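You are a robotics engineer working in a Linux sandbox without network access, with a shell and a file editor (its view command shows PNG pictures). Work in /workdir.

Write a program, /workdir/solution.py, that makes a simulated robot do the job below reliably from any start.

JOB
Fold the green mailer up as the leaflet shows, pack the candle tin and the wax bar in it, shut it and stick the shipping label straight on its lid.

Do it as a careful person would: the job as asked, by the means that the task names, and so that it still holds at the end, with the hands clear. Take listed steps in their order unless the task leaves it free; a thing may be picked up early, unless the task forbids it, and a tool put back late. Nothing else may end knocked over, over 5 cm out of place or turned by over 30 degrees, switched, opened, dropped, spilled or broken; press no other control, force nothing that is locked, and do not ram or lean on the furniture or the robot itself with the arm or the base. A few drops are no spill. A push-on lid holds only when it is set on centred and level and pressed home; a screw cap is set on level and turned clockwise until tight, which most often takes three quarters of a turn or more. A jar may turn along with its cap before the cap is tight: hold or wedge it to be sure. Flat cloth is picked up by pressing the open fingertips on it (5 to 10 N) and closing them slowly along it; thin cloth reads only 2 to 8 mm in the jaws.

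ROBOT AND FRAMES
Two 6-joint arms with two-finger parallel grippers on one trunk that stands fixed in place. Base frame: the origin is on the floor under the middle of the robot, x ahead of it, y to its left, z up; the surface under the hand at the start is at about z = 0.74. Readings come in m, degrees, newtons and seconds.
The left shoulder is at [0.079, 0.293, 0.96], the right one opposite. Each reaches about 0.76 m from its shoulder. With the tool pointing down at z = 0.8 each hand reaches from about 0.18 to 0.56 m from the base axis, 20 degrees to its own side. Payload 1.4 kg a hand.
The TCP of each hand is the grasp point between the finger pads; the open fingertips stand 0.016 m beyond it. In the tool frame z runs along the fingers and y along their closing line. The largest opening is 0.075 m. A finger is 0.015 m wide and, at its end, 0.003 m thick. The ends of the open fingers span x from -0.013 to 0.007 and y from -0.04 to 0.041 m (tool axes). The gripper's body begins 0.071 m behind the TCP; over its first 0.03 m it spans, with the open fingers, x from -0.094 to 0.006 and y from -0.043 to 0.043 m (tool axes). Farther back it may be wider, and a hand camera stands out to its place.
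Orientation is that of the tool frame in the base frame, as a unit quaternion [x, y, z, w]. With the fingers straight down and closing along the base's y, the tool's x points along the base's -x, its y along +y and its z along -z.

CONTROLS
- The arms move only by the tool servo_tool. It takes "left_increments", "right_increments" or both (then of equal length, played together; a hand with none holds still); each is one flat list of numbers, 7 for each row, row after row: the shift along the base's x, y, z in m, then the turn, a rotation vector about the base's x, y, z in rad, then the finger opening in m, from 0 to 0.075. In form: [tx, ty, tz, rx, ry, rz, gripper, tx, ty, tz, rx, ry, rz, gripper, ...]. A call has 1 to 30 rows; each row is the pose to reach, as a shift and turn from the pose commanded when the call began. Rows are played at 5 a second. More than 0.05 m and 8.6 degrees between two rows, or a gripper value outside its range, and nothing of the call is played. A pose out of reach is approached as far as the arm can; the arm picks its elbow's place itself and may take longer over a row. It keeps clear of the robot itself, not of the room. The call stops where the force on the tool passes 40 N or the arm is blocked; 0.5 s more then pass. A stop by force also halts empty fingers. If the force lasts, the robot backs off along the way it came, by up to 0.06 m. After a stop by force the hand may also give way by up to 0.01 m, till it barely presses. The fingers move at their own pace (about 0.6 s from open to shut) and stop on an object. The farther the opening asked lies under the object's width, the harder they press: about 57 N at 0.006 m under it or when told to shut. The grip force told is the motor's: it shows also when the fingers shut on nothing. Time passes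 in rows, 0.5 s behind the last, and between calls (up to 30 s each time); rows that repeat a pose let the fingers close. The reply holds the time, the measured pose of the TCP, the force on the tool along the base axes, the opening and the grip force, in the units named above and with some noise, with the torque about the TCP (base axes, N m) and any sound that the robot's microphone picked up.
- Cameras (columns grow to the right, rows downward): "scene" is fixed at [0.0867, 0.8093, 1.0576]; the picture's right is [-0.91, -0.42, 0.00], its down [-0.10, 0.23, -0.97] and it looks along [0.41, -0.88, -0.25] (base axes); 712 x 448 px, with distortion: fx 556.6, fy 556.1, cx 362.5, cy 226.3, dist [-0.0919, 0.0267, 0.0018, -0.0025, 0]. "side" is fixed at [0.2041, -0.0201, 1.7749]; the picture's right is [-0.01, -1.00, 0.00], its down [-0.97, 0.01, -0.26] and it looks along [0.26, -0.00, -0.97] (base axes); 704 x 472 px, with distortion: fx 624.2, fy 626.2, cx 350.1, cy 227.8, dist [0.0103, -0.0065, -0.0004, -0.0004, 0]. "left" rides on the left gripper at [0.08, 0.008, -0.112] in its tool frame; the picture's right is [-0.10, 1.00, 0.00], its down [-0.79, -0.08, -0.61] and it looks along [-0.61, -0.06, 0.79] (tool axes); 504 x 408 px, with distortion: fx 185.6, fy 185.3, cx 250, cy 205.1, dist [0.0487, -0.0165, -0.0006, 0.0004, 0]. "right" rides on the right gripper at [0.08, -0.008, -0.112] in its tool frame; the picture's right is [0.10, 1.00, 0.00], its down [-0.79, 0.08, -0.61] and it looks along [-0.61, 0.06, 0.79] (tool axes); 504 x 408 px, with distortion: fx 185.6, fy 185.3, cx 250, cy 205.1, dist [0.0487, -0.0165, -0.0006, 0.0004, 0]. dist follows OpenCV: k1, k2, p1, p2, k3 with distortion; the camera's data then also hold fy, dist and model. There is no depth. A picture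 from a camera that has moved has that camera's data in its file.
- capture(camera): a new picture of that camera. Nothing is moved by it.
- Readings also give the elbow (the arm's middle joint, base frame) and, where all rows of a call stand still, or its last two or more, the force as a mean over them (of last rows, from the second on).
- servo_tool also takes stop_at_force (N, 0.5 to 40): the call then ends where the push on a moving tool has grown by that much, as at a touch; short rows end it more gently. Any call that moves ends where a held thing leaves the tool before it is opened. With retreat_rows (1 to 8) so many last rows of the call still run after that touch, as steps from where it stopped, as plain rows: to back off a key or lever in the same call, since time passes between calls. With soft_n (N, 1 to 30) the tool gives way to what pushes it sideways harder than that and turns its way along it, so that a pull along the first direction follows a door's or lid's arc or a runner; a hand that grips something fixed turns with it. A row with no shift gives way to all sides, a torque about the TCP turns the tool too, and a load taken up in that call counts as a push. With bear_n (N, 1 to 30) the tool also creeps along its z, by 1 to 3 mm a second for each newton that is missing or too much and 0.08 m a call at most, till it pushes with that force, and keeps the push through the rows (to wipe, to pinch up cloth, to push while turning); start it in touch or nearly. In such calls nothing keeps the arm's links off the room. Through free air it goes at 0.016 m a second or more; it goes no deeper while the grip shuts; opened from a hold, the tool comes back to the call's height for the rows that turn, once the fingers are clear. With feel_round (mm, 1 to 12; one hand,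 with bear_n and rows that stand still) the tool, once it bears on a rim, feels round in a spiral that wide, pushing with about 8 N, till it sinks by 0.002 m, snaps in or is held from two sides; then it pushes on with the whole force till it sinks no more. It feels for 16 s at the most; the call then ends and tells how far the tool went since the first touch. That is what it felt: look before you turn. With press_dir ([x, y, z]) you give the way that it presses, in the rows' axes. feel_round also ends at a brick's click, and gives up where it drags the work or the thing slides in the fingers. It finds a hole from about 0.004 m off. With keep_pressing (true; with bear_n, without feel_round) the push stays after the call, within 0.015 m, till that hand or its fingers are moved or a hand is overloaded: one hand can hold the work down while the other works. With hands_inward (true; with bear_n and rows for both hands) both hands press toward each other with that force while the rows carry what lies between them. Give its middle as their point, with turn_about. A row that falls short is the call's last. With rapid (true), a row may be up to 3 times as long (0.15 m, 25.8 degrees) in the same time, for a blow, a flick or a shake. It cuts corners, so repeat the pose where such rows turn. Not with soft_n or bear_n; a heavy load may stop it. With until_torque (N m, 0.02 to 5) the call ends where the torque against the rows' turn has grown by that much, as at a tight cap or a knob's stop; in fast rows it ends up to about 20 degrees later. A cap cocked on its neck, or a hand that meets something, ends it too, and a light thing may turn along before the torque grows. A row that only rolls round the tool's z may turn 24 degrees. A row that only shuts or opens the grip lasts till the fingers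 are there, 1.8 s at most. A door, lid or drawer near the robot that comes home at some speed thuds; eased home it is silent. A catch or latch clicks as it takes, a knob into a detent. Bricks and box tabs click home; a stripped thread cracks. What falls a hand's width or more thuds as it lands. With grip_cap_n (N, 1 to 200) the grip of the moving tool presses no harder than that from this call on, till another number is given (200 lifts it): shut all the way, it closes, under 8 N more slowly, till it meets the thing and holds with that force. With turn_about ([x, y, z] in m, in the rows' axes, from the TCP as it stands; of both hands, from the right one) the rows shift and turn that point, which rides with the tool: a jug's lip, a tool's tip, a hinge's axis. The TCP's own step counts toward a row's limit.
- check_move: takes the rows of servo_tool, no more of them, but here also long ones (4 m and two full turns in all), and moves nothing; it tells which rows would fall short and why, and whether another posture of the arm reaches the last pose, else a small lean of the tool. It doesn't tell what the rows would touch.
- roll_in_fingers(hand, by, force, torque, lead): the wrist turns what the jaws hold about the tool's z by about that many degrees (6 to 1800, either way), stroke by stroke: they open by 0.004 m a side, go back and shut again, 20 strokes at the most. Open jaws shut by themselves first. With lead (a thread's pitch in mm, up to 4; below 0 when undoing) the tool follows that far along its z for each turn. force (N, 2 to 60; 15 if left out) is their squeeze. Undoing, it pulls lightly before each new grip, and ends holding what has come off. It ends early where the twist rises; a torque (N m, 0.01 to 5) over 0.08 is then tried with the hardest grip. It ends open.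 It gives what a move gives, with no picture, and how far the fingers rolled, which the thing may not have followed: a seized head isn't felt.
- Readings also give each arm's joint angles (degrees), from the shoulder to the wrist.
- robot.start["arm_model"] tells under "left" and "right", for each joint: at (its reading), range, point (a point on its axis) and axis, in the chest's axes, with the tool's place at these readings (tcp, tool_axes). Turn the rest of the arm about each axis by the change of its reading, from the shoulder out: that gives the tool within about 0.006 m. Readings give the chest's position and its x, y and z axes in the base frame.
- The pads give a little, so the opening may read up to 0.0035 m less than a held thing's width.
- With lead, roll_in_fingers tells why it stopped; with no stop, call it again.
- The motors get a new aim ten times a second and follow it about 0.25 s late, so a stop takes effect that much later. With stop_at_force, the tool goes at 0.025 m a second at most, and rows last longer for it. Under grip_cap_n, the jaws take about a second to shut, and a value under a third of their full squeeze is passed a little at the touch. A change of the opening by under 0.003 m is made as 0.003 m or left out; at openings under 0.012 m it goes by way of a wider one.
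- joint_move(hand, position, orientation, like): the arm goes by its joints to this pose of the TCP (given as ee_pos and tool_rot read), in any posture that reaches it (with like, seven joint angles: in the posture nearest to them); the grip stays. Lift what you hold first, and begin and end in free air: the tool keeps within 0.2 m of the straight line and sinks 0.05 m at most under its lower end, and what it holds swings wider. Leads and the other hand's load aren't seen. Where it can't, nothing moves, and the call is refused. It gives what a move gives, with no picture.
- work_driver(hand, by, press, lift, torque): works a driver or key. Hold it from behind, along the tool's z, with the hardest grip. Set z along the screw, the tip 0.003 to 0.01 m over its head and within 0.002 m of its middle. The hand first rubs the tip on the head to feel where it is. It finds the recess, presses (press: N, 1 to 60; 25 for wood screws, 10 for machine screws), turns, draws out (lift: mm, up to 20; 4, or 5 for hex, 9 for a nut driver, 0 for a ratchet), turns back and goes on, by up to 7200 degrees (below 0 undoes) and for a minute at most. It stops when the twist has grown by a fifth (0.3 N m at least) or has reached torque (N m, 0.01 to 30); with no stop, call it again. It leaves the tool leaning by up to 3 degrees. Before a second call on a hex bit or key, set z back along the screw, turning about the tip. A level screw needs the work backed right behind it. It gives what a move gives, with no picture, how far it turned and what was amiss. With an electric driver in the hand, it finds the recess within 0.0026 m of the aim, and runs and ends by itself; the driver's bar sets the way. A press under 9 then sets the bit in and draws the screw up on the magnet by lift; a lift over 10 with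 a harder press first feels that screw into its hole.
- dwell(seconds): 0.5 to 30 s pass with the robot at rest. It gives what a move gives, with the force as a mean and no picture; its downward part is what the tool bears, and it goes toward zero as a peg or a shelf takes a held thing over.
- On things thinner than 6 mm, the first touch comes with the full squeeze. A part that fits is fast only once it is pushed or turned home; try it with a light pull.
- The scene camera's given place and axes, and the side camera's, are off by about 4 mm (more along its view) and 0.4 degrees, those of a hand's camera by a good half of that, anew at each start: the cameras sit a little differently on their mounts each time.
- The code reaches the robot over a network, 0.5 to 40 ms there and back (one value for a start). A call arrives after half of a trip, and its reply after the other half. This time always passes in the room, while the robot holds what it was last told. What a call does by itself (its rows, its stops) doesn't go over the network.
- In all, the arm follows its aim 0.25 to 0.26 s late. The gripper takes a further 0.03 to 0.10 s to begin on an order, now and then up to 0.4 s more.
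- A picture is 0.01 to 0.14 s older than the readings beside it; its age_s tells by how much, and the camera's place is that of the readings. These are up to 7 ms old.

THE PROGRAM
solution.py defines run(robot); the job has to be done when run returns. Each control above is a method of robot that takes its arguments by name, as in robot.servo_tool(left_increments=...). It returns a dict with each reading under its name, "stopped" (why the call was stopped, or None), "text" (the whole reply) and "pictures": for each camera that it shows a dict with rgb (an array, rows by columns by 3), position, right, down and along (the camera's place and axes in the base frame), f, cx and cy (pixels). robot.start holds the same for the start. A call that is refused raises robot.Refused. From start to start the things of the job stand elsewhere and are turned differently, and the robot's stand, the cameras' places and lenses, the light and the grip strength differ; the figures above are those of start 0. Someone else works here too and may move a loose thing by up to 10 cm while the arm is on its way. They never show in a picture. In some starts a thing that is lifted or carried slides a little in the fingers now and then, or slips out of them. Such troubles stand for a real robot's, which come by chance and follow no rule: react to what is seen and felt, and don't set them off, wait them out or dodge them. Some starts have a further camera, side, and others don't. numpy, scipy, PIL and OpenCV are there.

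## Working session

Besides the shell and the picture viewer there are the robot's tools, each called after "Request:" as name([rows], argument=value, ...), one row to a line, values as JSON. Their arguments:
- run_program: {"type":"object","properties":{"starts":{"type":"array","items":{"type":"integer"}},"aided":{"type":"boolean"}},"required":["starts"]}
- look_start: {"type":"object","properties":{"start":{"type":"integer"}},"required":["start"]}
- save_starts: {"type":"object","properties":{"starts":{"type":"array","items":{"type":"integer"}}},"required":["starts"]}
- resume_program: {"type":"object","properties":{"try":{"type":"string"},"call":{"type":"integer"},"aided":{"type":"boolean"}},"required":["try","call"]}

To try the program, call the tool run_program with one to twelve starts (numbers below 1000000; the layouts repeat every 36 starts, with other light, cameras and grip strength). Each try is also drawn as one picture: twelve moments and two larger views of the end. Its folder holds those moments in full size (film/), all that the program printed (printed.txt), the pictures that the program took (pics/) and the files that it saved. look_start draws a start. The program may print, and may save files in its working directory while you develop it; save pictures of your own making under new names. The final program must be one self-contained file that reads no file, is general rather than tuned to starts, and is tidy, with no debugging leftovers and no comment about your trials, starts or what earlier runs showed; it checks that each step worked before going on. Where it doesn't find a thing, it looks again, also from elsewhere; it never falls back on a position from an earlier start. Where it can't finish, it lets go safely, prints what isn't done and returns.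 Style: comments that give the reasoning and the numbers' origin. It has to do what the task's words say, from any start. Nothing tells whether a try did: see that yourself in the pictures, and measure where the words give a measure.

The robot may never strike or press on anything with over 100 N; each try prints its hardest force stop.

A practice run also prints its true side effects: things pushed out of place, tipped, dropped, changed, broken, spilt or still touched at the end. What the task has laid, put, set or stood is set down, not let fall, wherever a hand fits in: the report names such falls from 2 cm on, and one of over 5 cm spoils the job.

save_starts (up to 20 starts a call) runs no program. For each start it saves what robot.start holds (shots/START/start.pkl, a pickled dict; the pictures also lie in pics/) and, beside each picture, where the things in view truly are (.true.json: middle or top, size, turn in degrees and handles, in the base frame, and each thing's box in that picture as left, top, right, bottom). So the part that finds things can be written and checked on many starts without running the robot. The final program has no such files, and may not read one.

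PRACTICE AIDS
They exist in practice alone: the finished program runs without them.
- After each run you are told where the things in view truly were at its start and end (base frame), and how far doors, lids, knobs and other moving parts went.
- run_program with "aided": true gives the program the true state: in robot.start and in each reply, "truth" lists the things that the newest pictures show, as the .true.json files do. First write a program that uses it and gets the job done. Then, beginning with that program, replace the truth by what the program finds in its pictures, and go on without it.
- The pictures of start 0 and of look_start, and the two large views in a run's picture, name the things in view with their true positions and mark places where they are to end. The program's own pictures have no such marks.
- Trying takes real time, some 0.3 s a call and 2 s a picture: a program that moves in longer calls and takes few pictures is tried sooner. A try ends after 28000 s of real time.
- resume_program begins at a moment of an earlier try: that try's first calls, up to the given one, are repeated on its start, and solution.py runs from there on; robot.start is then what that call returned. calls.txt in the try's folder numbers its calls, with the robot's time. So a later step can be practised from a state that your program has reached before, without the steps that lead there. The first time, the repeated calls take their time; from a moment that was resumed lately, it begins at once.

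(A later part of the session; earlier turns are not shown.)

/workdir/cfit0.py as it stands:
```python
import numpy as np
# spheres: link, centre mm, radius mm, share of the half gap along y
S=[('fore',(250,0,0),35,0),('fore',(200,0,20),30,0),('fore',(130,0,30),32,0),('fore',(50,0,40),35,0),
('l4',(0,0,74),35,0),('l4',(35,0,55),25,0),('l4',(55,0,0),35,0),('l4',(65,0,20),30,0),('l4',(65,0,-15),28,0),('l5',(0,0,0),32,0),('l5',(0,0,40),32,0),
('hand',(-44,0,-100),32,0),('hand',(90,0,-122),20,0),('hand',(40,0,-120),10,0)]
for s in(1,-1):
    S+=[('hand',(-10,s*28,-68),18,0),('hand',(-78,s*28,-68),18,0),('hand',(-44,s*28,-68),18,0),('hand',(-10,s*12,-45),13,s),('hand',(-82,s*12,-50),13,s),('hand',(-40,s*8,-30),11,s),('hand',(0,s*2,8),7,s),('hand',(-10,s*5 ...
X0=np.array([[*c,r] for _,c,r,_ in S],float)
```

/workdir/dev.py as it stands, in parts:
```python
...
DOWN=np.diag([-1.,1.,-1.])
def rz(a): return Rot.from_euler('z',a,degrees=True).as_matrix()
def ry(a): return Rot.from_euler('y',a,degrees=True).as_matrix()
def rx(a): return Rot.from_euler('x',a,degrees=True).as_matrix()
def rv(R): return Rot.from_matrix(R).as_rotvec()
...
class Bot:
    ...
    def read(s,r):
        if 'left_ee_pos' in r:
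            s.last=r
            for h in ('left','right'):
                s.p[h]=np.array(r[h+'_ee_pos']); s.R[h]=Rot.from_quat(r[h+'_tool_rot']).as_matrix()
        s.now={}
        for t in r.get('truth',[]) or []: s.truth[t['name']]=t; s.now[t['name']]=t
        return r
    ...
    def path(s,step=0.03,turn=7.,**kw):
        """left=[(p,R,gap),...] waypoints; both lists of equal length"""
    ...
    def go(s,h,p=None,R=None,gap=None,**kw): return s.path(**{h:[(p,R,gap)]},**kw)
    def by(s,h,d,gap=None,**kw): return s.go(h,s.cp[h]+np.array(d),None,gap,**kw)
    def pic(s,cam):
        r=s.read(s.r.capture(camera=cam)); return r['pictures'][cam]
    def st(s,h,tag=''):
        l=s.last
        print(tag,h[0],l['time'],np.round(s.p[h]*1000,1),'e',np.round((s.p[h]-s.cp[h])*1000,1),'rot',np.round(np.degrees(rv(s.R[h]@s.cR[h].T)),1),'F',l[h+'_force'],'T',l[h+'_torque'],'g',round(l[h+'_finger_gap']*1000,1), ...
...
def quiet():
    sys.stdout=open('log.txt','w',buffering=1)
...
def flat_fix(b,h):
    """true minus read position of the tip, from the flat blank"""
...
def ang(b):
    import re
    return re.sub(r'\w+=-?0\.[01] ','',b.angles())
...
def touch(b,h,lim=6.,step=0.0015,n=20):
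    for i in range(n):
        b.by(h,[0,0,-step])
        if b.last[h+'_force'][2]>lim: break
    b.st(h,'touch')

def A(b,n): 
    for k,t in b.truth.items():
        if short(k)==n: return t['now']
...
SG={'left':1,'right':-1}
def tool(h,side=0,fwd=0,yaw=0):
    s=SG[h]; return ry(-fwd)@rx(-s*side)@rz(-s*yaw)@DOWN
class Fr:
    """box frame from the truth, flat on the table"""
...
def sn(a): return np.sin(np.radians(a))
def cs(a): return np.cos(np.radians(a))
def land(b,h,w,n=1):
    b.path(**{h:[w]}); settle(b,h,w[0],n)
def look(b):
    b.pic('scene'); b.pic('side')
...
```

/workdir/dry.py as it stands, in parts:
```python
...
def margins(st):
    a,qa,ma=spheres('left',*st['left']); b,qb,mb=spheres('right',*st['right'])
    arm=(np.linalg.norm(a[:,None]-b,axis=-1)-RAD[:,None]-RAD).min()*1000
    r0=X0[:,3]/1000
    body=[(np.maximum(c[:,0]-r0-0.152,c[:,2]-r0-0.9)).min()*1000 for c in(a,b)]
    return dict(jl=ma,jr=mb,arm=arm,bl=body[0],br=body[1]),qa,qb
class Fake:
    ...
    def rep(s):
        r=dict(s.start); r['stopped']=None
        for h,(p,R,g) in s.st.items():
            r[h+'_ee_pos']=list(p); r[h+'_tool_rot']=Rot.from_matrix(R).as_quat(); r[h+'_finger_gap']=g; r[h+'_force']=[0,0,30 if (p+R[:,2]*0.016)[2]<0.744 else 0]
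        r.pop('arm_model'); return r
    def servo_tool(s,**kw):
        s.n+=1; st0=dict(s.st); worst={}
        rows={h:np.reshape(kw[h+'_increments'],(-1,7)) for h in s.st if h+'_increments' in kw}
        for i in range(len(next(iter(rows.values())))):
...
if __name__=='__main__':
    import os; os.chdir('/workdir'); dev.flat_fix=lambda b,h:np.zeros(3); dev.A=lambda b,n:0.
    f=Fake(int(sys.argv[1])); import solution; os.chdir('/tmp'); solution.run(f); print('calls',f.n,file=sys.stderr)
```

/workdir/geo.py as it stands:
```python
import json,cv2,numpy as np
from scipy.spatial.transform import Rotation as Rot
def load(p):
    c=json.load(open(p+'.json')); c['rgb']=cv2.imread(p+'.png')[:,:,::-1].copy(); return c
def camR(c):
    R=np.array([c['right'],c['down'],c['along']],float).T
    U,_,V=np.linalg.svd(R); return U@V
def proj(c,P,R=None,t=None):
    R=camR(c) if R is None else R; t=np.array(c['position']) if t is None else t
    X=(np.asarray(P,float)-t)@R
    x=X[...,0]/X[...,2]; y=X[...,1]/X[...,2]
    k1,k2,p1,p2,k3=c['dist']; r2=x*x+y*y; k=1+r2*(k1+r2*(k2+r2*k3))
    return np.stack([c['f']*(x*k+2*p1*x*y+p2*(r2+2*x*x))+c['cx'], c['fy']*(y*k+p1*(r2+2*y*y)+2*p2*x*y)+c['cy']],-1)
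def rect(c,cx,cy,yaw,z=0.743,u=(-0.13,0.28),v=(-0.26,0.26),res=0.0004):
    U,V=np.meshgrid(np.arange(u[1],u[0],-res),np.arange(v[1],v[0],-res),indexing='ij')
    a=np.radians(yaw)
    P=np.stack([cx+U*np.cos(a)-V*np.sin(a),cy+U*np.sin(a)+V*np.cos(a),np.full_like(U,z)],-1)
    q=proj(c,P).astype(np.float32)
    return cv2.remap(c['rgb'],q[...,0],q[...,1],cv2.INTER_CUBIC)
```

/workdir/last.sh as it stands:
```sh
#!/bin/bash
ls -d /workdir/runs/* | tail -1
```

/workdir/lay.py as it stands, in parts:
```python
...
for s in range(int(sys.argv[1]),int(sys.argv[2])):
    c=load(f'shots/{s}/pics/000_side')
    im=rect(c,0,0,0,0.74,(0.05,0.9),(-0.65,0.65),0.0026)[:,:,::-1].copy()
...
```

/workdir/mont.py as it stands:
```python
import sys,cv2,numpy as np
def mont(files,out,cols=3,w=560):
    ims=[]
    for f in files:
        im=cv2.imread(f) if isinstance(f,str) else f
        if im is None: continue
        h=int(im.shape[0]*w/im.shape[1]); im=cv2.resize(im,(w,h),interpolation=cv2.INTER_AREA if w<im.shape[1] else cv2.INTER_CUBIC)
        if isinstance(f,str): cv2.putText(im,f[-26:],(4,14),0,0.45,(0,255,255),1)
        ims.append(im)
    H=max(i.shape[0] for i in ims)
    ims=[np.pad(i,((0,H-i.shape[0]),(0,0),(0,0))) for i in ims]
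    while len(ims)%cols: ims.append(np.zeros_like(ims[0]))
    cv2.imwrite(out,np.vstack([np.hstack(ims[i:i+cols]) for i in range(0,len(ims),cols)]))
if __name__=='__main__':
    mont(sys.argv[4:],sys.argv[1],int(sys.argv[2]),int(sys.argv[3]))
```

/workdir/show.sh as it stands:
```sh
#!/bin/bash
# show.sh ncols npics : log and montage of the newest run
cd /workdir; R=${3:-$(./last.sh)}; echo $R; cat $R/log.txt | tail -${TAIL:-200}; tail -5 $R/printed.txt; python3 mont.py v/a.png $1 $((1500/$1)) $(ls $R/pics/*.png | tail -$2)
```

```bash
cd /workdir; grep -v -e ^touch -e ^fix $(./last.sh)/log.txt | awk '/^hook/{print "hook", $(NF-2),$(NF-1),$NF; next}{print}' | uniq
```

```text
hook 5.0/0.5/6/5 5.2/0.7/6/5 5.4/1.0/6/4
== 40 0 6 5.0/1.9:0.0 4.9/2.0:0.0 5.1/2.5:0.0 4.7/2.8:0.0 4.8/3.6:0.0 5.9/5.3:0.0 9.0/8.6:-0.0 9.7/9.3:-0.0 9.9/12.1:0.0
rest |433 -17 741 y-91 t0
hook 5.0/0.3/8/8 5.8/0.6/11/9 6.1/0.6/11/8
== 40 0 11 6.1/1.4:-0.0 6.0/1.8:-0.0 6.0/2.0:-0.0 5.9/2.2:-0.0 5.8/2.4:0.0 5.7/2.8:0.0 5.6/2.8:0.0 5.8/4.8:2.6 6.1/6.5:4.9 14.1/12.1:0.8
rest |434 -16 741 y-91 t0
hook 4.7/0.6/5/4 5.7/0.7/5/5 5.7/0.7/6/5
== 50 0 6 5.6/1.3:0.4 5.7/1.5:0.4 5.8/1.5:0.4 5.7/1.9:0.4 5.5/2.2:0.4 5.7/2.5:0.4 5.8/4.4:0.0 6.3/5.2:0.8 6.3/6.7:2.8 6.4/8.1:4.6
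rest Lbe=0.7 |434 -15 741 y-91 t0
hook 6.8/0.5/10/8 7.3/0.6/11/8 7.4/0.8/11/8
== 50 0 11 7.4/1.5:0.6 7.3/1.7:0.6 7.4/1.8:0.6 7.3/2.0:0.5 7.3/2.2:0.5 7.1/2.6:0.5 7.2/2.8:0.5 7.1/3.0:0.5 7.1/4.3:0.9 7.6/5.6:0.3
rest Lbe=1.2 |434 -15 741 y-91 t0
hook 5.7/0.8/6/5 6.4/0.6/6/5 6.6/0.6/6/5
== 58 0 6 6.3/1.1:1.2 6.4/1.4:1.1 6.6/1.9:1.0 6.5/2.1:1.0 6.5/2.3:1.0 6.4/2.6:1.0 6.4/2.9:1.0 6.2/3.0:1.0 6.1/3.3:1.0 6.2/4.9:1.0
rest Lbe=1.2 |434 -14 741 y-91 t0
hook 10.6/0.4/9/7 11.8/0.6/10/8 12.0/0.8/11/7
== 58 0 11 12.8/1.3:1.0 12.7/1.8:1.0 12.8/1.9:0.9 12.7/2.1:0.9 12.7/2.3:0.9 12.7/2.7:0.9 12.7/2.9:0.8 12.6/3.2:0.8 12.4/3.3:0.8 12.5/4.9:2.4
rest Lbe=1.2 |435 -16 741 y-92 t0
hook 4.1/0.3/4/7 4.6/0.4/6/7 4.6/0.5/6/7
== 50 6 6 4.7/1.3:1.1 4.7/1.6:1.1 4.8/2.2:1.1 4.8/2.4:1.1 4.7/2.7:1.1 4.7/2.7:1.1 4.4/3.5:1.1 6.5/6.2:-0.0 9.5/8.3:-0.0 9.5/9.8:-0.0
rest |435 -16 741 y-92 t0
hook 4.7/0.7/8/10 5.3/0.8/11/10 5.8/1.1/11/10
== 50 6 11 5.6/1.8:0.2 5.8/1.8:0.2 5.6/2.4:0.2 5.5/2.6:0.2 5.8/2.5:0.2 5.5/2.9:0.2 5.6/3.6:0.2 5.7/3.9:0.2 5.6/3.8:0.2 5.7/4.9:0.9
rest |436 -16 741 y-92 t0
hook 5.0/0.5/4/4 6.1/0.6/5/6 6.5/1.1/6/5
== 50 -6 6 6.1/1.6:0.1 6.2/1.9:0.2 6.3/2.0:0.2 6.4/2.4:0.2 6.2/3.0:0.2 5.9/3.5:0.2 10.7/6.9:-0.0 10.7/7.4:-0.0 10.8/8.9:-0.0 11.4/10.3:0.0
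rest |436 -15 741 y-92 t0
hook 7.3/0.5/7/6 8.2/0.9/10/7 8.5/0.9/11/7
== 50 -6 11 8.0/1.1:0.2 8.1/1.4:0.2 8.3/1.6:0.2 8.3/1.9:0.2 8.2/2.0:0.2 8.4/2.3:0.2 8.4/2.9:0.2 8.4/3.4:0.2 8.0/4.0:0.8 8.0/4.4:0.9
rest |436 -15 741 y-92 t0
```

```bash
cd /workdir; cat > solution.py <<'EOF'
import sys; sys.path.insert(0,'/workdir')
from dev import *
def run(robot):
    quiet()
    b=Bot(robot); L='left'; c=robot.start['pictures']['scene']
    P=np.array(c['position'])+0.14*np.array(c['along'])+0.02*np.array(c['down'])
    b.path(left=[(np.array([0.35,0.45,1.05]),rz(60)@DOWN,0.02),(P+[0.08,-0.08,0.016],rz(115)@DOWN,0.02),(P+[0,0,0.016],rz(115)@DOWN,0.02)]); b.pic('scene'); b.st(L)
    b.path(left=[(None,rz(90)@DOWN,0.02)]); b.pic('scene')
    b.path(left=[(None,rz(30)@DOWN,0.02)]); b.pic('scene')
EOF
python3 dry.py 0 2>&1 | tail -5
```

```text
DRY call 1 line [7] {'jl': (-17, 21, [82.0, 47.0, 28.0, 105.0, 0.0, -33.0])}
DRY call 2 line [8] {'jl': (-24, 2, [80.0, 55.0, 14.0, 112.0, 0.0, -16.0])}
DRY call 3 line [9] {'jl': (-24, 0, [79.0, 55.0, 14.0, 112.0, 0.0, -5.0])}
calls 3
```

Request:
run_program(starts=[0], aided=true)

```text
start 0: the program ran to its end; ended at 6 s after 6 calls; force stops 0; side effects: none; picture: runs/033_start0/film.png
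truly, at the start (base frame, m): green mailer middle [0.432, -0.019, 0.741], turned -91.0 degrees; candle tin middle [0.351, 0.291, 0.75], turned -88.0 degrees; green mailer inside top [0.436, -0.02, 0.743], turned -91.0 degrees; wax bar middle [0.488, 0.309, 0.749], turned -94.0 degrees; shipping label middle [0.538, -0.319, 0.815], turned -87.0 degrees; green mailer right front ear middle [0.354, -0.128, 0.741], turned to -0.0 degrees (shut 90.0, open 0.0); green mailer front wall middle [0.354, -0.018, 0.741], turned to 0.0 degrees (shut 90.0, open 0.0); green mailer left inner wall middle [0.435, 0.174, 0.741], turned to -0.0 degrees (shut 90.0, open 0.0); green mailer left front ear middle [0.358, 0.092, 0.741], turned to -0.0 degrees (shut 90.0, open 0.0); green mailer left wall top middle [0.435, 0.14, 0.741], turned to -0.0 degrees (shut 90.0, open 0.0); green mailer left outer wall middle [0.434, 0.106, 0.741], turned to -0.0 degrees (shut 90.0, open 0.0); green mailer right outer wall middle [0.43, -0.144, 0.741], turned to -0.0 degrees (shut 90.0, open 0.0); green mailer right wall top middle [0.43, -0.179, 0.741], turned to -0.0 degrees (shut 90.0, open 0.0); green mailer right inner wall middle [0.429, -0.213, 0.741], turned to -0.0 degrees (shut 90.0, open 0.0); green mailer left back ear middle [0.51, 0.089, 0.741], turned to 0.0 degrees (shut 90.0, open 0.0); green mailer right back ear middle [0.507, -0.131, 0.741], turned to 0.0 degrees (shut 90.0, open 0.0)
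truly, at the end (base frame, m): green mailer middle [0.432, -0.019, 0.741], turned -91.0 degrees; candle tin middle [0.351, 0.291, 0.75], turned -88.0 degrees; green mailer inside top [0.436, -0.02, 0.743], turned -91.0 degrees; wax bar middle [0.488, 0.309, 0.749], turned -94.0 degrees; shipping label middle [0.538, -0.319, 0.815], turned -87.0 degrees; green mailer right front ear middle [0.354, -0.128, 0.741], turned to -0.0 degrees (shut 90.0, open 0.0); green mailer front wall middle [0.354, -0.018, 0.741], turned to 0.0 degrees (shut 90.0, open 0.0); green mailer right outer wall middle [0.43, -0.144, 0.741], turned to -0.0 degrees (shut 90.0, open 0.0); green mailer right wall top middle [0.43, -0.179, 0.741], turned to -0.0 degrees (shut 90.0, open 0.0); green mailer right inner wall middle [0.429, -0.213, 0.741], turned to -0.0 degrees (shut 90.0, open 0.0); green mailer right back ear middle [0.507, -0.131, 0.741], turned to 0.0 degrees (shut 90.0, open 0.0); green mailer left front ear middle [0.358, 0.092, 0.741], turned to -0.0 degrees (shut 90.0, open 0.0); green mailer back wall middle [0.51, -0.021, 0.741], turned to -0.0 degrees (shut 90.0, open 0.0); folded teal t-shirt middle [0.442, 0.535, 0.771], turned -89.0 degrees; green mailer left outer wall middle [0.434, 0.106, 0.741], turned to -0.0 degrees (shut 90.0, open 0.0); folded blue t-shirt middle [0.445, 0.54, 0.75], turned -91.0 degrees
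truly, parts that move: green mailer right front ear turns from 90 (shut) to 0 (open) degrees: -0 at the start, -0 to -0 on the way, -0 at the end; green mailer front wall turns from 90 (shut) to 0 (open) degrees: 0 at the start, 0 to 0 on the way, 0 at the end; green mailer left inner wall turns from 90 (shut) to 0 (open) degrees: -0 at the start, -0 to -0 on the way, -0 at the end; green mailer left front ear turns from 90 (shut) to 0 (open) degrees: -0 at the start, -0 to -0 on the way, -0 at the end; green mailer left wall top turns from 90 (shut) to 0 (open) degrees: -0 at the start, -0 to -0 on the way, -0 at the end; green mailer left outer wall turns from 90 (shut) to 0 (open) degrees: -0 at the start, -0 to -0 on the way, -0 at the end; green mailer right outer wall turns from 90 (shut) to 0 (open) degrees: -0 at the start, -0 to -0 on the way, -0 at the end; green mailer right wall top turns from 90 (shut) to 0 (open) degrees: -0 at the start, -0 to -0 on the way, -0 at the end
```

```bash
cd /workdir; R=$(./last.sh); cat $R/log.txt; python3 - <<EOF
import cv2,glob,numpy as np
fs=sorted(glob.glob('$R/pics/*scene.png'))[-3:]
ims=[cv2.resize((255*(cv2.imread(f)[140:380,240:490]/255.)**0.55).astype(np.uint8),None,fx=2.2,fy=2.2,interpolation=cv2.INTER_CUBIC) for f in fs]
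cv2.imwrite('v/a.png',np.hstack(ims))
EOF
```

```text
EXTRA ['row 8 (row 8: joint 4 at its end (1 is at the shoulder); short by 0.01 m and 2.0 degrees)']
 l 2.2 [ 351.6  389.5 1024.6] e [ 210.  -301.3    5.2] rot [  1.5  -0.2 -70. ] F [-4.4, -1.7, -2.8] T [0.06, 0.0, -0.02] g 31.1 0.1  |432 -19 741 y-91 t0
```

View /workdir/v/a.png

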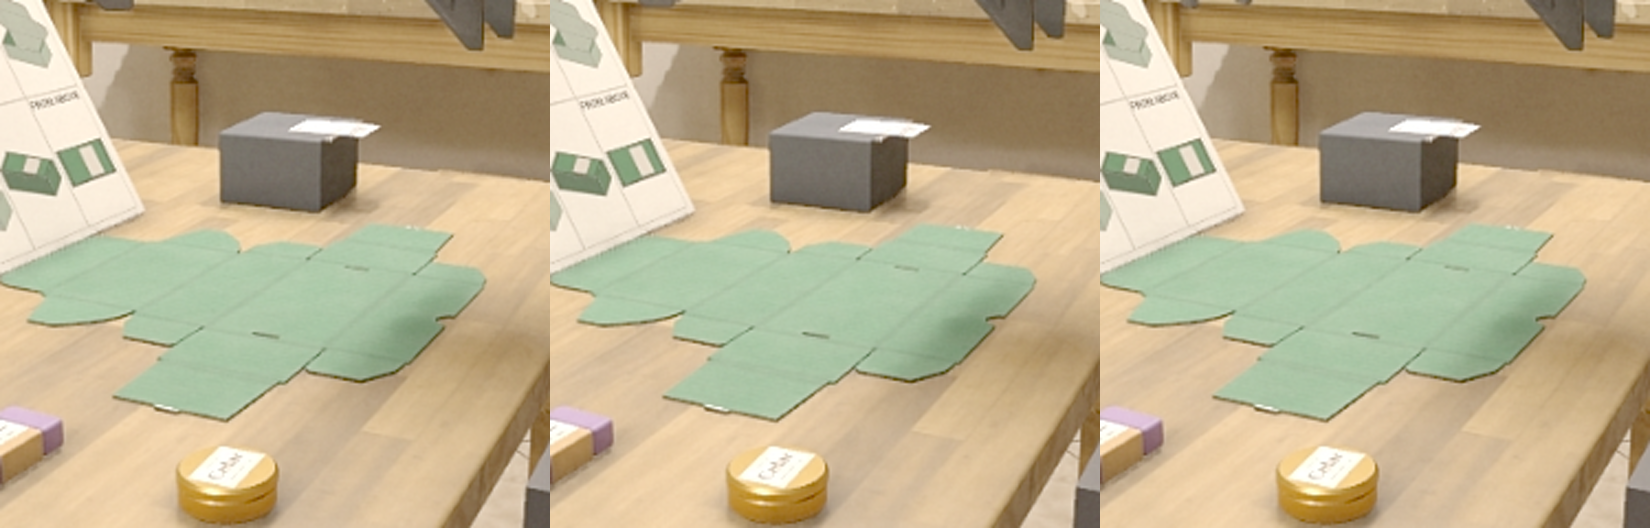

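```bash
cd /workdir; cat > solution.py <<'EOF'
import sys; sys.path.insert(0,'/workdir')
from dev import *
def run(robot):
    quiet()
    b=Bot(robot); R,L='right','left'; d={R:np.zeros(3),L:np.zeros(3)}; f=Fr(b,d)
    TR=tool(R,20,0,30); G=24; U=74
    b.path(right=[f(R,(U,-50,40),TR,3)],left=[f(L,(U,140,40),tool(L,30,0,0),G)])
    d[R]=flat_fix(b,R)
    for side,fwd in ((8,0),(18,0),(30,0),(42,0),(54,0),(18,15),(30,15),(18,-12)):
        T=rx(-side)@ry(-fwd)@DOWN; loc=(0,G/2,16)
        b.pic('side'); f=Fr(b,d); b.path(left=[f(L,(U,137,25),T,G,loc)]); d[L]=flat_fix(b,L)
        land(b,R,f(R,(U,-50,9),TR,3)); touch(b,R,9)
        b.pic('left'); f=Fr(b,d)
        land(b,L,f(L,(U,138,7),T,G,loc)); touch(b,L,7,0.001); p0=b.p[L].copy(); o=[]
        for i in range(5):
            b.by(R,[0,0.006,0]); o.append('%.0f/%.1f/%.0f'%((Fr(b,d).o-f.o)[1]*1000,(b.p[L]-p0)[1]*1000,b.last['right_force'][2]))
        print('drag',*o,A(b,'Lbe')); o=[]
        b.by(L,[0,-0.009,0.002]); p0=b.p[L].copy()
        for i in range(14):
            b.by(L,[0,0,0.0015]); q=(b.p[L]-p0)*1000; a=A(b,'Lbe'); o.append('%.1f/%.1f:%.1f'%(-q[1],q[2],a))
            if a>7 or q[2]>10: break
        print('==',side,fwd,' '.join(o[1:]))
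        b.by(L,[0,0.025,0.002]); b.by(L,[0,0,0.012])
        b.by(R,[0,-0.045,0]); b.go(R,np.r_[b.p[R][:2],b.cp[R][2]]); b.by(R,[0,0,0.02]); f=Fr(b,d)
        land(b,L,f(L,(U,122,10),T,G,loc)); touch(b,L,5.5); b.by(L,[0,0.005,0.02]); print('rest',ang(b))
EOF
python3 dry.py 0 2>&1 | tail -5
```

```text
DRY call 375 line [25] {'jl': (-27, 0, [-17.0, 88.0, 14.0, 86.0, -20.0, -12.0])}
DRY call 376 line [25] {'jl': (-27, 0, [-17.0, 88.0, 14.0, 85.0, -20.0, -12.0])}
DRY call 377 line [25] {'jl': (-27, 0, [-17.0, 88.0, 14.0, 85.0, -20.0, -12.0])}
DRY call 378 line [25] {'jl': (-26, 0, [-16.0, 86.0, 14.0, 88.0, -20.0, -12.0])}
calls 378
```

```bash
cd /workdir; sed -i "s/U=74/U=-72/; s/'Lbe'/'Lfe'/g" solution.py; python3 dry.py 0 2>&1 | tail -3 | cut -c1-150
```

```text
calls 378
```

Request:
run_program(starts=[0], aided=true)

```text
start 0: the program ran to its end; ended at 257 s after 363 calls; force stops 0; side effects: none; picture: runs/034_start0/film.png
truly, at the start (base frame, m): green mailer middle [0.432, -0.019, 0.741], turned -91.0 degrees; candle tin middle [0.351, 0.291, 0.75], turned -88.0 degrees; green mailer inside top [0.436, -0.02, 0.743], turned -91.0 degrees; wax bar middle [0.488, 0.309, 0.749], turned -94.0 degrees; shipping label middle [0.538, -0.319, 0.815], turned -87.0 degrees; green mailer right front ear middle [0.354, -0.128, 0.741], turned to -0.0 degrees (shut 90.0, open 0.0); green mailer front wall middle [0.354, -0.018, 0.741], turned to 0.0 degrees (shut 90.0, open 0.0); green mailer left inner wall middle [0.435, 0.174, 0.741], turned to -0.0 degrees (shut 90.0, open 0.0); green mailer left front ear middle [0.358, 0.092, 0.741], turned to -0.0 degrees (shut 90.0, open 0.0); green mailer left wall top middle [0.435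, 0.14, 0.741], turned to -0.0 degrees (shut 90.0, open 0.0); green mailer left outer wall middle [0.434, 0.106, 0.741], turned to -0.0 degrees (shut 90.0, open 0.0); green mailer right outer wall middle [0.43, -0.144, 0.741], turned to -0.0 degrees (shut 90.0, open 0.0); green mailer right wall top middle [0.43, -0.179, 0.741], turned to -0.0 degrees (shut 90.0, open 0.0); green mailer right inner wall middle [0.429, -0.213, 0.741], turned to -0.0 degrees (shut 90.0, open 0.0); green mailer left back ear middle [0.51, 0.089, 0.741], turned to 0.0 degrees (shut 90.0, open 0.0); green mailer right back ear middle [0.507, -0.131, 0.741], turned to 0.0 degrees (shut 90.0, open 0.0)
truly, at the end (base frame, m): green mailer middle [0.424, 0.0, 0.742], turned -89.0 degrees; candle tin middle [0.351, 0.291, 0.75], turned -88.0 degrees; green mailer inside top [0.428, 0.0, 0.743], turned -89.0 degrees; wax bar middle [0.488, 0.309, 0.749], turned -94.0 degrees; shipping label middle [0.538, -0.319, 0.815], turned -87.0 degrees; green mailer left front ear middle [0.346, 0.109, 0.742], turned to -0.0 degrees (shut 90.0, open 0.0); green mailer right front ear middle [0.349, -0.111, 0.742], turned to 0.1 degrees (shut 90.0, open 0.0); green mailer front wall middle [0.346, -0.001, 0.742], turned to 0.0 degrees (shut 90.0, open 0.0); green mailer left outer wall middle [0.422, 0.125, 0.742], turned to 0.0 degrees (shut 90.0, open 0.0); green mailer left wall top middle [0.421, 0.16, 0.742], turned to 0.0 degrees (shut 90.0, open 0.0); green mailer right outer wall middle [0.426, -0.125, 0.742], turned to 0.0 degrees (shut 90.0, open 0.0); green mailer left inner wall middle [0.421, 0.194, 0.742], turned to 0.0 degrees (shut 90.0, open 0.0); green mailer right wall top middle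 [0.426, -0.16, 0.742], turned to -0.0 degrees (shut 90.0, open 0.0); green mailer left back ear middle [0.499, 0.112, 0.742], turned to 0.0 degrees (shut 90.0, open 0.0); green mailer right inner wall middle [0.427, -0.193, 0.742], turned to -0.0 degrees (shut 90.0, open 0.0); green mailer right back ear middle [0.502, -0.109, 0.742], turned to 0.0 degrees (shut 90.0, open 0.0)
truly, parts that move: green mailer right front ear turns from 90 (shut) to 0 (open) degrees: -0 at the start, -0 to 0.1 on the way, 0.1 at the end; green mailer front wall turns from 90 (shut) to 0 (open) degrees: 0 at the start, 0 to 0 on the way, 0 at the end; green mailer left inner wall turns from 90 (shut) to 0 (open) degrees: -0 at the start, -0 to -0 on the way, 0 at the end; green mailer left front ear turns from 90 (shut) to 0 (open) degrees: -0 at the start, -0 to 9.2 on the way, -0 at the end; green mailer left wall top turns from 90 (shut) to 0 (open) degrees: -0 at the start, -0 to -0 on the way, 0 at the end; green mailer left outer wall turns from 90 (shut) to 0 (open) degrees: -0 at the start, -0 to -0 on the way, 0 at the end; green mailer right outer wall turns from 90 (shut) to 0 (open) degrees: -0 at the start, -0 to -0 on the way, 0 at the end; green mailer right wall top turns from 90 (shut) to 0 (open) degrees: -0 at the start, -0 to -0 on the way, -0 at the end
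```

```bash
cd /workdir; grep -v -e ^touch -e ^fix $(./last.sh)/log.txt | uniq
```

```text
drag 3/0.0/9 4/0.0/12 4/0.0/13 4/0.0/16 4/0.0/17 0.0
== 8 0 0.1/0.4:-0.0 0.1/0.7:0.0 -0.3/0.9:0.0 -0.2/1.3:0.5 -0.0/2.7:2.1 -0.1/4.4:4.5 -0.0/5.9:6.7 -0.1/7.5:8.8
rest |429 -16 742 y-91 t0
drag 0/-0.1/14 4/-0.1/14 5/-0.1/17 5/-0.1/19 5/-0.1/22 0.0
== 18 0 0.3/0.8:-0.0 0.3/1.1:0.0 0.3/1.3:0.0 0.6/2.3:0.9 0.2/3.3:2.3 0.3/4.8:4.0 0.1/6.4:6.6 0.5/7.4:8.1
rest |429 -13 741 y-90 t0
drag 0/0.0/12 3/0.0/14 4/-0.2/18 4/-0.2/19 4/-0.2/20 0.1
== 30 0 0.1/0.5:0.0 -0.3/1.0:0.0 -0.2/1.2:0.0 -0.3/1.5:0.0 -0.2/1.5:0.0 -0.4/2.5:1.3 -0.5/3.8:2.5 3.2/7.3:1.1 4.2/9.3:1.1 4.4/10.6:1.1
rest |428 -11 742 y-90 t0
drag 0/0.0/13 4/0.0/16 4/-0.2/17 4/-0.2/19 4/-0.2/22 0.0
== 42 0 -0.0/0.5:0.1 -0.1/0.9:0.1 -0.1/1.1:0.1 -0.0/1.2:0.1 -0.0/1.4:0.1 -0.2/2.8:0.5 4.9/7.6:0.0 5.9/10.3:0.0
rest |427 -5 742 y-90 t0
drag 0/-0.1/11 2/-0.2/12 2/-0.4/15 2/-0.4/16 2/-0.4/18 0.3
== 54 0 0.4/0.6:1.1 0.4/0.8:1.1 0.3/1.0:1.1 0.2/1.4:1.1 0.2/1.6:1.1 0.2/2.1:1.1 0.3/3.0:-0.0 0.4/4.1:1.4 0.3/5.4:2.8 0.2/6.2:4.1 0.8/7.9:6.6 0.9/10.3:9.2
rest |426 -6 742 y-90 t0
drag 0/0.0/14 1/0.0/14 3/0.0/15 3/0.0/17 3/0.0/20 0.0
== 18 15 0.2/0.8:0.0 0.2/1.6:0.3 0.4/1.6:0.2 0.1/2.6:1.8 0.3/4.2:4.0 -0.2/5.9:6.2 0.4/6.6:7.1
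rest |426 -6 742 y-89 t0
drag 0/-0.1/14 3/-0.2/14 3/-0.1/16 3/-0.1/20 3/-0.1/21 -0.0
== 30 15 -0.1/0.7:0.0 -0.1/1.0:0.0 -0.2/1.5:0.1 -0.5/1.9:0.3 -0.7/4.2:3.3 -0.2/5.7:5.5 -0.2/7.2:7.7
rest |425 -3 742 y-89 t0
drag 0/-0.1/15 2/-0.1/15 2/-0.1/18 2/-0.1/20 2/-0.1/20 0.0
== 18 -12 0.1/0.8:-0.0 -0.0/1.1:-0.0 -0.0/1.2:-0.0 -0.1/1.4:0.0 -0.3/3.3:2.2 -0.3/4.7:4.2 -0.2/6.1:6.5 -0.3/7.7:8.2
rest |424 0 742 y-89 t0
```

```bash
cd /workdir
python3 - <<'EOF'
import cv2,numpy as np
from geo import *
from mont import mont
ims=[]
for s in (3,19,29,7,26,8,15,24,11):
    c=load(f'shots/{s}/pics/000_side')
    im=rect(c,0,0,0,0.74,(0.13,0.73),(-0.45,0.45),0.0018)[:,:,::-1].copy()
    for x in (0.2,0.55,0.6,0.65):
        r=int((0.73-x)/0.0018); cv2.line(im,(0,r),(500,r),(0,0,255) if x==0.6 else (255,0,0),1)
    cv2.putText(im,str(s),(20,25),0,0.8,(255,0,0),2)
    ims.append(im)
mont(ims,'v/a.png',3,500)
EOF
```

```text
(no output)
```

View /workdir/v/a.png

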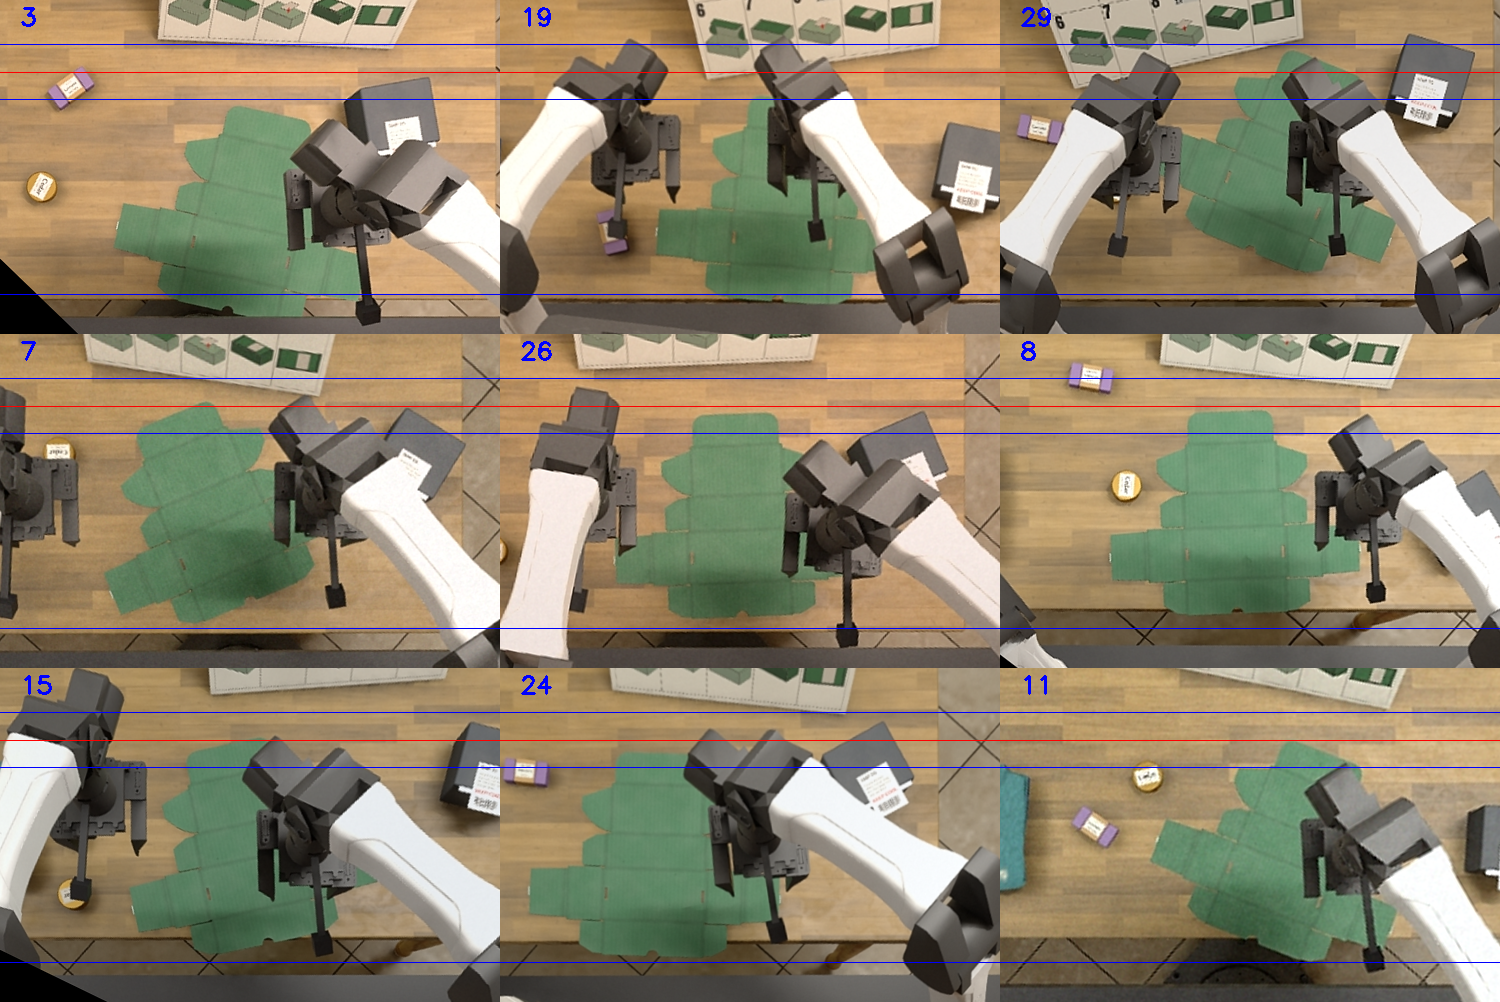

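```bash
cd /workdir; python3 - <<'EOF'
s=open('dry.py').read()
s=s.replace("    return dict(jl=ma","    PL=np.array([[x,y,-70] for x in(-20,-90) for y in(-78,78)])/1000\n    for i,h in enumerate(('left','right')):\n        c=st[h][0]+PL@st[h][1].T; body[i]=min(body[i],np.maximum(c[:,0]-0.152,c[:,2]-0.92).min()*1000)\n    return dict(jl=ma")
s=s.replace("        r.pop('arm_model'); return r","        r.pop('arm_model')\n        if getattr(dev,'FAKE',None):\n            r['truth']=[dict(t,centre=[*dev.FAKE[:2],0.7415],yaw=dev.FAKE[2]-90) if t['name']=='green mailer' else t for t in r['truth']]\n        return r")
s=s.replace("dev.A=lambda b,n:0.","dev.A=lambda b,n:50.")
open('dry.py','w').write(s)
EOF
cat >> dev.py <<'EOF'
FAKE=None
def fake(*a):
    global FAKE; FAKE=a
def drag(b,d,x,y,yaw=0,V=125):
    R,L='right','left'; f=Fr(b,d); TL=tool(L,10,0,30); TR=tool(R,10,0,30)
    b.path(left=[f(L,(0,V,40),TL,3)],right=[f(R,(0,-V,40),TR,3)])
    d[L]=flat_fix(b,L); d[R]=flat_fix(b,R)
    b.path(left=[f(L,(0,V,5),TL,3)],right=[f(R,(0,-V,5),TR,3)]); b.pic('side')
    b.path(left=[(None,)]*8,right=[(None,)]*8,bear_n=5)
    for i in range(6):
        f=Fr(b,d); D=np.array([x,y,0.74])-f.o; Q=rz(yaw)@f.Y.T
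        if np.linalg.norm(D)<0.006 and abs(rv(Q)[2])<0.025: break
        b.path(**{h:[(b.cp[h]+D+(Q-np.eye(3))@f.Y@[0,SG[h]*V/1000,0],)] for h in(L,R)},step=0.008,bear_n=5); print('drag',ang(b)); fake(x,y,yaw)
    b.path(**{h:[(np.r_[b.p[h][:2],b.cp[h][2]],)] for h in(L,R)})
    b.path(**{h:[(b.cp[h]+[0,0,0.025],)] for h in(L,R)})
EOF
cat > solution.py <<'EOF'
import sys; sys.path.insert(0,'/workdir')
from dev import *
def run(robot):
    quiet()
    b=Bot(robot); R,L='right','left'; d={R:np.zeros(3),L:np.zeros(3)}
    drag(b,d,0.345,0.02); b.pic('side'); f=Fr(b,d)
    TL=tool(L,32,0,30); TR=tool(R,20,8,90); G=70; V=-45; loc=(6,-G/2*np.sign(TR[0,1]),16)
    b.path(left=[f(L,(28,20,40),TL,3)],right=[f(R,(-116,V,25),TR,G,loc)])
    d[L]=flat_fix(b,L); d[R]=flat_fix(b,R)
    land(b,L,f(L,(28,20,9),TL,3)); touch(b,L,9); b.pic('side'); f=Fr(b,d)
    land(b,R,f(R,(-116,V,6),TR,G,loc)); touch(b,R,7,0.001); U=f.Y[:,0]
    for i in range(4): b.by(L,-0.008*U); b.st(L,'pull')
    b.by(R,0.014*U+[0,0,0.002]); b.st(R,'pre'); c=b.cp[R].copy()
    def arc(t,c,r=63.5): return (c+(U*(63.5-r*cs(t))+[0,0,r*sn(t)])/1000,)
    for ts in ((1.5,3,4.5),(6,8,10,12,14),(17,20,23,26),(29,32,35,38)):
        b.path(right=[arc(t,c) for t in ts]); b.st(R,'lift%d'%ts[-1])
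    b.path(right=[(arc(30,c-0.005*U)),arc(20,c-0.016*U),arc(14,c-0.026*U)]); b.st(R,'off')
    f=Fr(b,d); t0=A(b,'F')
    if t0<8: return
    def pad(t,dz,g=G,du=0): return f(R,(-46-63.5*cs(t)+du,V,63.5*sn(t)-dz),TR,g,(6,-g/2*np.sign(TR[0,1]),16))
    land(b,R,pad(t0,9,du=-8)); b.path(right=[pad(t0,9,du=4)]); b.st(R,'touch2')
    b.path(right=[pad(t,9,du=6) for t in (20,26,32,38,45)]); b.st(R,'s45')
    b.path(right=[pad(55,17,60,4),pad(65,22,45,4),pad(75,26,25,2),pad(80,27,14,0)]); b.st(R,'s80')
    look(b); f=Fr(b,d)
    def wall(t,g=0,r=36,up=0,du=0): return f(R,(-46-r*cs(t)+du,V,1.5+r*sn(t)+up),tool(R,20,90-t,90),g,(6,0,16))
    b.path(right=[wall(82,12)]); b.path(right=[wall(82,0)]); b.st(R,'grip')
    b.go(L,np.r_[b.p[L][:2],b.cp[L][2]]); b.by(L,[0,0.01,0.03]); b.by(L,[0,0.08,0.05]); b.st(R,'alone')
    b.path(right=[wall(t) for t in (95,105,118)]); b.st(R,'over')
    b.path(right=[wall(t) for t in (100,85,70)]); b.st(R,'back')
    T=tool(L,55,0,0)
    b.path(right=[wall(70,up=75)],left=[f(L,(92,160,90),T,3)]); look(b); b.st(R,'up')
    b.path(left=[f(L,(92,155,22),T,3),f(L,(92,100,22),T,3)]); b.st(L,'under'); look(b)
    def back(t,v,side,r=46,du=0): return f(L,(46+r*cs(t)+6*sn(t)+du,v,r*sn(t)),tool(L,side,0,0),3)
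    b.path(right=[wall(85,up=30),wall(103),wall(103,du=20),wall(100,du=40)],left=[back(28,95,55),back(32,85,55),back(45,75,55,du=20),back(60,65,50,du=40)]); b.st(L,'b60'); look(b)
    b.path(right=[wall(t,du=40) for t in(90,78,68,62)],left=[back(t,60,45,du=40) for t in(75,90,105,125)]); b.st(L,'b115'); look(b)
    b.path(left=[back(90,60,45,du=40),back(50,70,45,du=40)]); b.st(L,'rest'); look(b)
    print(d)
EOF
python3 dry.py 26 2>&1 | tail -8 | cut -c1-170
```

```text
calls 53
```

Request:
run_program(starts=[26], aided=true)

```text
start 26: the program ran to its end; ended at 44 s after 53 calls; force stops 0; side effects: sp mailer is still touched; picture: runs/035_start26/film.png
truly, at the start (base frame, m): green mailer middle [0.326, 0.017, 0.741], turned -88.0 degrees; candle tin middle [0.334, 0.46, 0.75], turned 85.0 degrees; green mailer inside top [0.33, 0.017, 0.743], turned -88.0 degrees; wax bar middle [0.411, 0.292, 0.749], turned -117.0 degrees; shipping label middle [0.444, -0.267, 0.815], turned -67.0 degrees; green mailer left inner wall middle [0.319, 0.211, 0.741], turned to -0.0 degrees (shut 90.0, open 0.0); green mailer right front ear middle [0.254, -0.096, 0.741], turned to -0.0 degrees (shut 90.0, open 0.0); green mailer left wall top middle [0.32, 0.177, 0.741], turned to -0.0 degrees (shut 90.0, open 0.0); green mailer right outer wall middle [0.331, -0.108, 0.741], turned to -0.0 degrees (shut 90.0, open 0.0); green mailer front wall middle [0.249, 0.014, 0.741], turned to 0.0 degrees (shut 90.0, open 0.0); green mailer right wall top middle [0.332, -0.143, 0.741], turned to -0.0 degrees (shut 90.0, open 0.0); green mailer left outer wall middle [0.322, 0.142, 0.741], turned to -0.0 degrees (shut 90.0, open 0.0); green mailer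 right inner wall middle [0.334, -0.177, 0.741], turned to -0.0 degrees (shut 90.0, open 0.0); green mailer right back ear middle [0.407, -0.09, 0.741], turned to 0.0 degrees (shut 90.0, open 0.0); green mailer left front ear middle [0.246, 0.124, 0.741], turned to -0.0 degrees (shut 90.0, open 0.0); green mailer left back ear middle [0.399, 0.13, 0.741], turned to 0.0 degrees (shut 90.0, open 0.0)
truly, at the end (base frame, m): green mailer middle [0.33, 0.012, 0.741], turned -89.0 degrees; candle tin middle [0.334, 0.46, 0.75], turned 85.0 degrees; green mailer inside top [0.334, 0.012, 0.743], turned -89.0 degrees; wax bar middle [0.411, 0.292, 0.749], turned -117.0 degrees; shipping label middle [0.444, -0.267, 0.815], turned -67.0 degrees; green mailer front wall middle [0.252, 0.01, 0.742], turned to 0.0 degrees (shut 90.0, open 0.0); green mailer back wall middle [0.408, 0.014, 0.741], turned to 0.0 degrees (shut 90.0, open 0.0); green mailer right front ear middle [0.256, -0.1, 0.742], turned to 0.0 degrees (shut 90.0, open 0.0); green mailer left back ear middle [0.404, 0.124, 0.742], turned to 0.0 degrees (shut 90.0, open 0.0); green mailer left outer wall middle [0.327, 0.137, 0.742], turned to 0.0 degrees (shut 90.0, open 0.0); green mailer right outer wall middle [0.333, -0.113, 0.741], turned to -0.0 degrees (shut 90.0, open 0.0); green mailer left front ear middle [0.251, 0.12, 0.742], turned to 0.0 degrees (shut 90.0, open 0.0); green mailer left wall top middle [0.326, 0.172, 0.742], turned to 0.1 degrees (shut 90.0, open 0.0); green mailer lid middle [0.484, 0.016, 0.741], turned to -0.0 degrees (shut 90.0, open 0.0); green mailer left lid wing middle [0.481, 0.12, 0.742], turned to 0.0 degrees (shut 90.0, open 0.0); green mailer right back ear middle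 [0.409, -0.096, 0.742], turned to 0.0 degrees (shut 90.0, open 0.0)
truly, parts that move: green mailer left inner wall turns from 90 (shut) to 0 (open) degrees: -0 at the start, -0 to -0 on the way, -0 at the end; green mailer right front ear turns from 90 (shut) to 0 (open) degrees: -0 at the start, -0 to -0 on the way, 0 at the end; green mailer left wall top turns from 90 (shut) to 0 (open) degrees: -0 at the start, -0 to 0.1 on the way, 0.1 at the end; green mailer right outer wall turns from 90 (shut) to 0 (open) degrees: -0 at the start, -0 to -0 on the way, -0 at the end; green mailer front wall turns from 90 (shut) to 0 (open) degrees: 0 at the start, 0 to 0 on the way, 0 at the end; green mailer right wall top turns from 90 (shut) to 0 (open) degrees: -0 at the start, -0 to 0.1 on the way, 0.1 at the end; green mailer left outer wall turns from 90 (shut) to 0 (open) degrees: -0 at the start, -0 to -0 on the way, 0 at the end; green mailer right inner wall turns from 90 (shut) to 0 (open) degrees: -0 at the start, -0 to -0 on the way, -0 at the end
```

```bash
cd /workdir; ./show.sh 4 12 | sed 's/ T \[[^]]*\]//'
```

```text
/workdir/runs/035_start26
fix left 224 0.14 [ 3.6366 11.3838 -5.265 ] [4.5395 3.561  0.375 ]
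fix right 220 0.19 [-0.9069 -3.2299 -1.5629] [-0.9485  1.6321 -3.7179]
drag |334 19 741 y-89 t0
drag |340 20 741 y-90 t0
fix left 185 0.12 [  4.537   10.2587 -11.8873] [4.8589 3.7371 0.5392]
fix right 134 0.11 [-0.5489 -9.1793 -6.3559] [-1.3164  2.2186 -3.2442]
touch l 23.4 [365.   37.3 765.6] e [-0.8  2.1  3. ] rot [ 0.4  0.3 -0.2] F [-2.7, 5.1, 10.1] g 2.0 0.0  |340 20 741 y-90 t0
touch r 33.7 [257.7 -13.9 764.7] e [-2.6 -1.2  2.4] rot [ 0.1  0.6 -0.1] F [-1.0, -1.6, 8.5] g 69.8 0.0  |340 20 741 y-90 t0
pull l 34.4 [363.   36.2 766.6] e [5.2 1.  4. ] rot [-0.4 -0.8 -0.1] F [5.5, 3.9, 12.3] g 2.0 0.0  |339 19 741 y-90 t0
pull l 35.2 [358.2  32.8 767.2] e [ 8.4 -2.4  4.6] rot [-1.3 -1.7 -0.3] F [5.9, 1.7, 8.7] g 2.0 0.2  |336 16 741 y-90 t0
pull l 35.9 [353.5  31.3 767.8] e [11.7 -3.9  5.2] rot [-1.6 -2.4 -0.2] F [5.4, 2.4, 8.6] g 2.0 0.2  |333 14 741 y-89 t0
pull l 36.6 [348.4  30.2 768.1] e [14.6 -5.   5.5] rot [-1.8 -3.2 -0.2] F [6.3, 3.0, 8.4] g 2.0 0.1  |332 13 741 y-89 t0
pre r 37.4 [259.2 -16.  762.6] e [-15.1  -3.3  -1.7] rot [ 0.1  3.5 -0.5] F [-6.5, -2.5, 4.1] g 70.0 1.6  |332 13 741 y-89 t0
lift4 r 38.5 [259.8 -15.8 764.6] e [-14.7  -3.1  -4.6] rot [-0.   3.5 -0.1] F [-2.9, 0.7, -3.0] g 70.0 1.2  |332 13 741 y-89 t0
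lift14 r 40.0 [273.3 -12.5 776.7] e [-2.9  0.2 -2.9] rot [ 0.5  0.4 -0.2] F [-0.8, 0.0, -2.3] g 69.8 0.1  |330 12 741 y-89 t0
lift26 r 41.4 [278.5 -12.  790.2] e [-2.2  0.7 -1.9] rot [ 0.5  0.2 -0.3] F [0.3, 0.6, -2.7] g 69.8 0.1  |330 12 741 y-89 t0
lift38 r 42.7 [285.6 -13.4 800.9] e [-2.2 -0.7 -2.5] rot [ 0.4  0.2 -0.4] F [0.0, 0.3, -1.7] g 69.8 0.2  |330 12 741 y-89 t0
off r 43.9 [245.4 -16.1 778.6] e [-4.8 -3.4 -1. ] rot [-0.5  0.8  0.9] F [1.4, 1.1, 0.6] g 69.8 0.1  |330 12 741 y-89 t0
```

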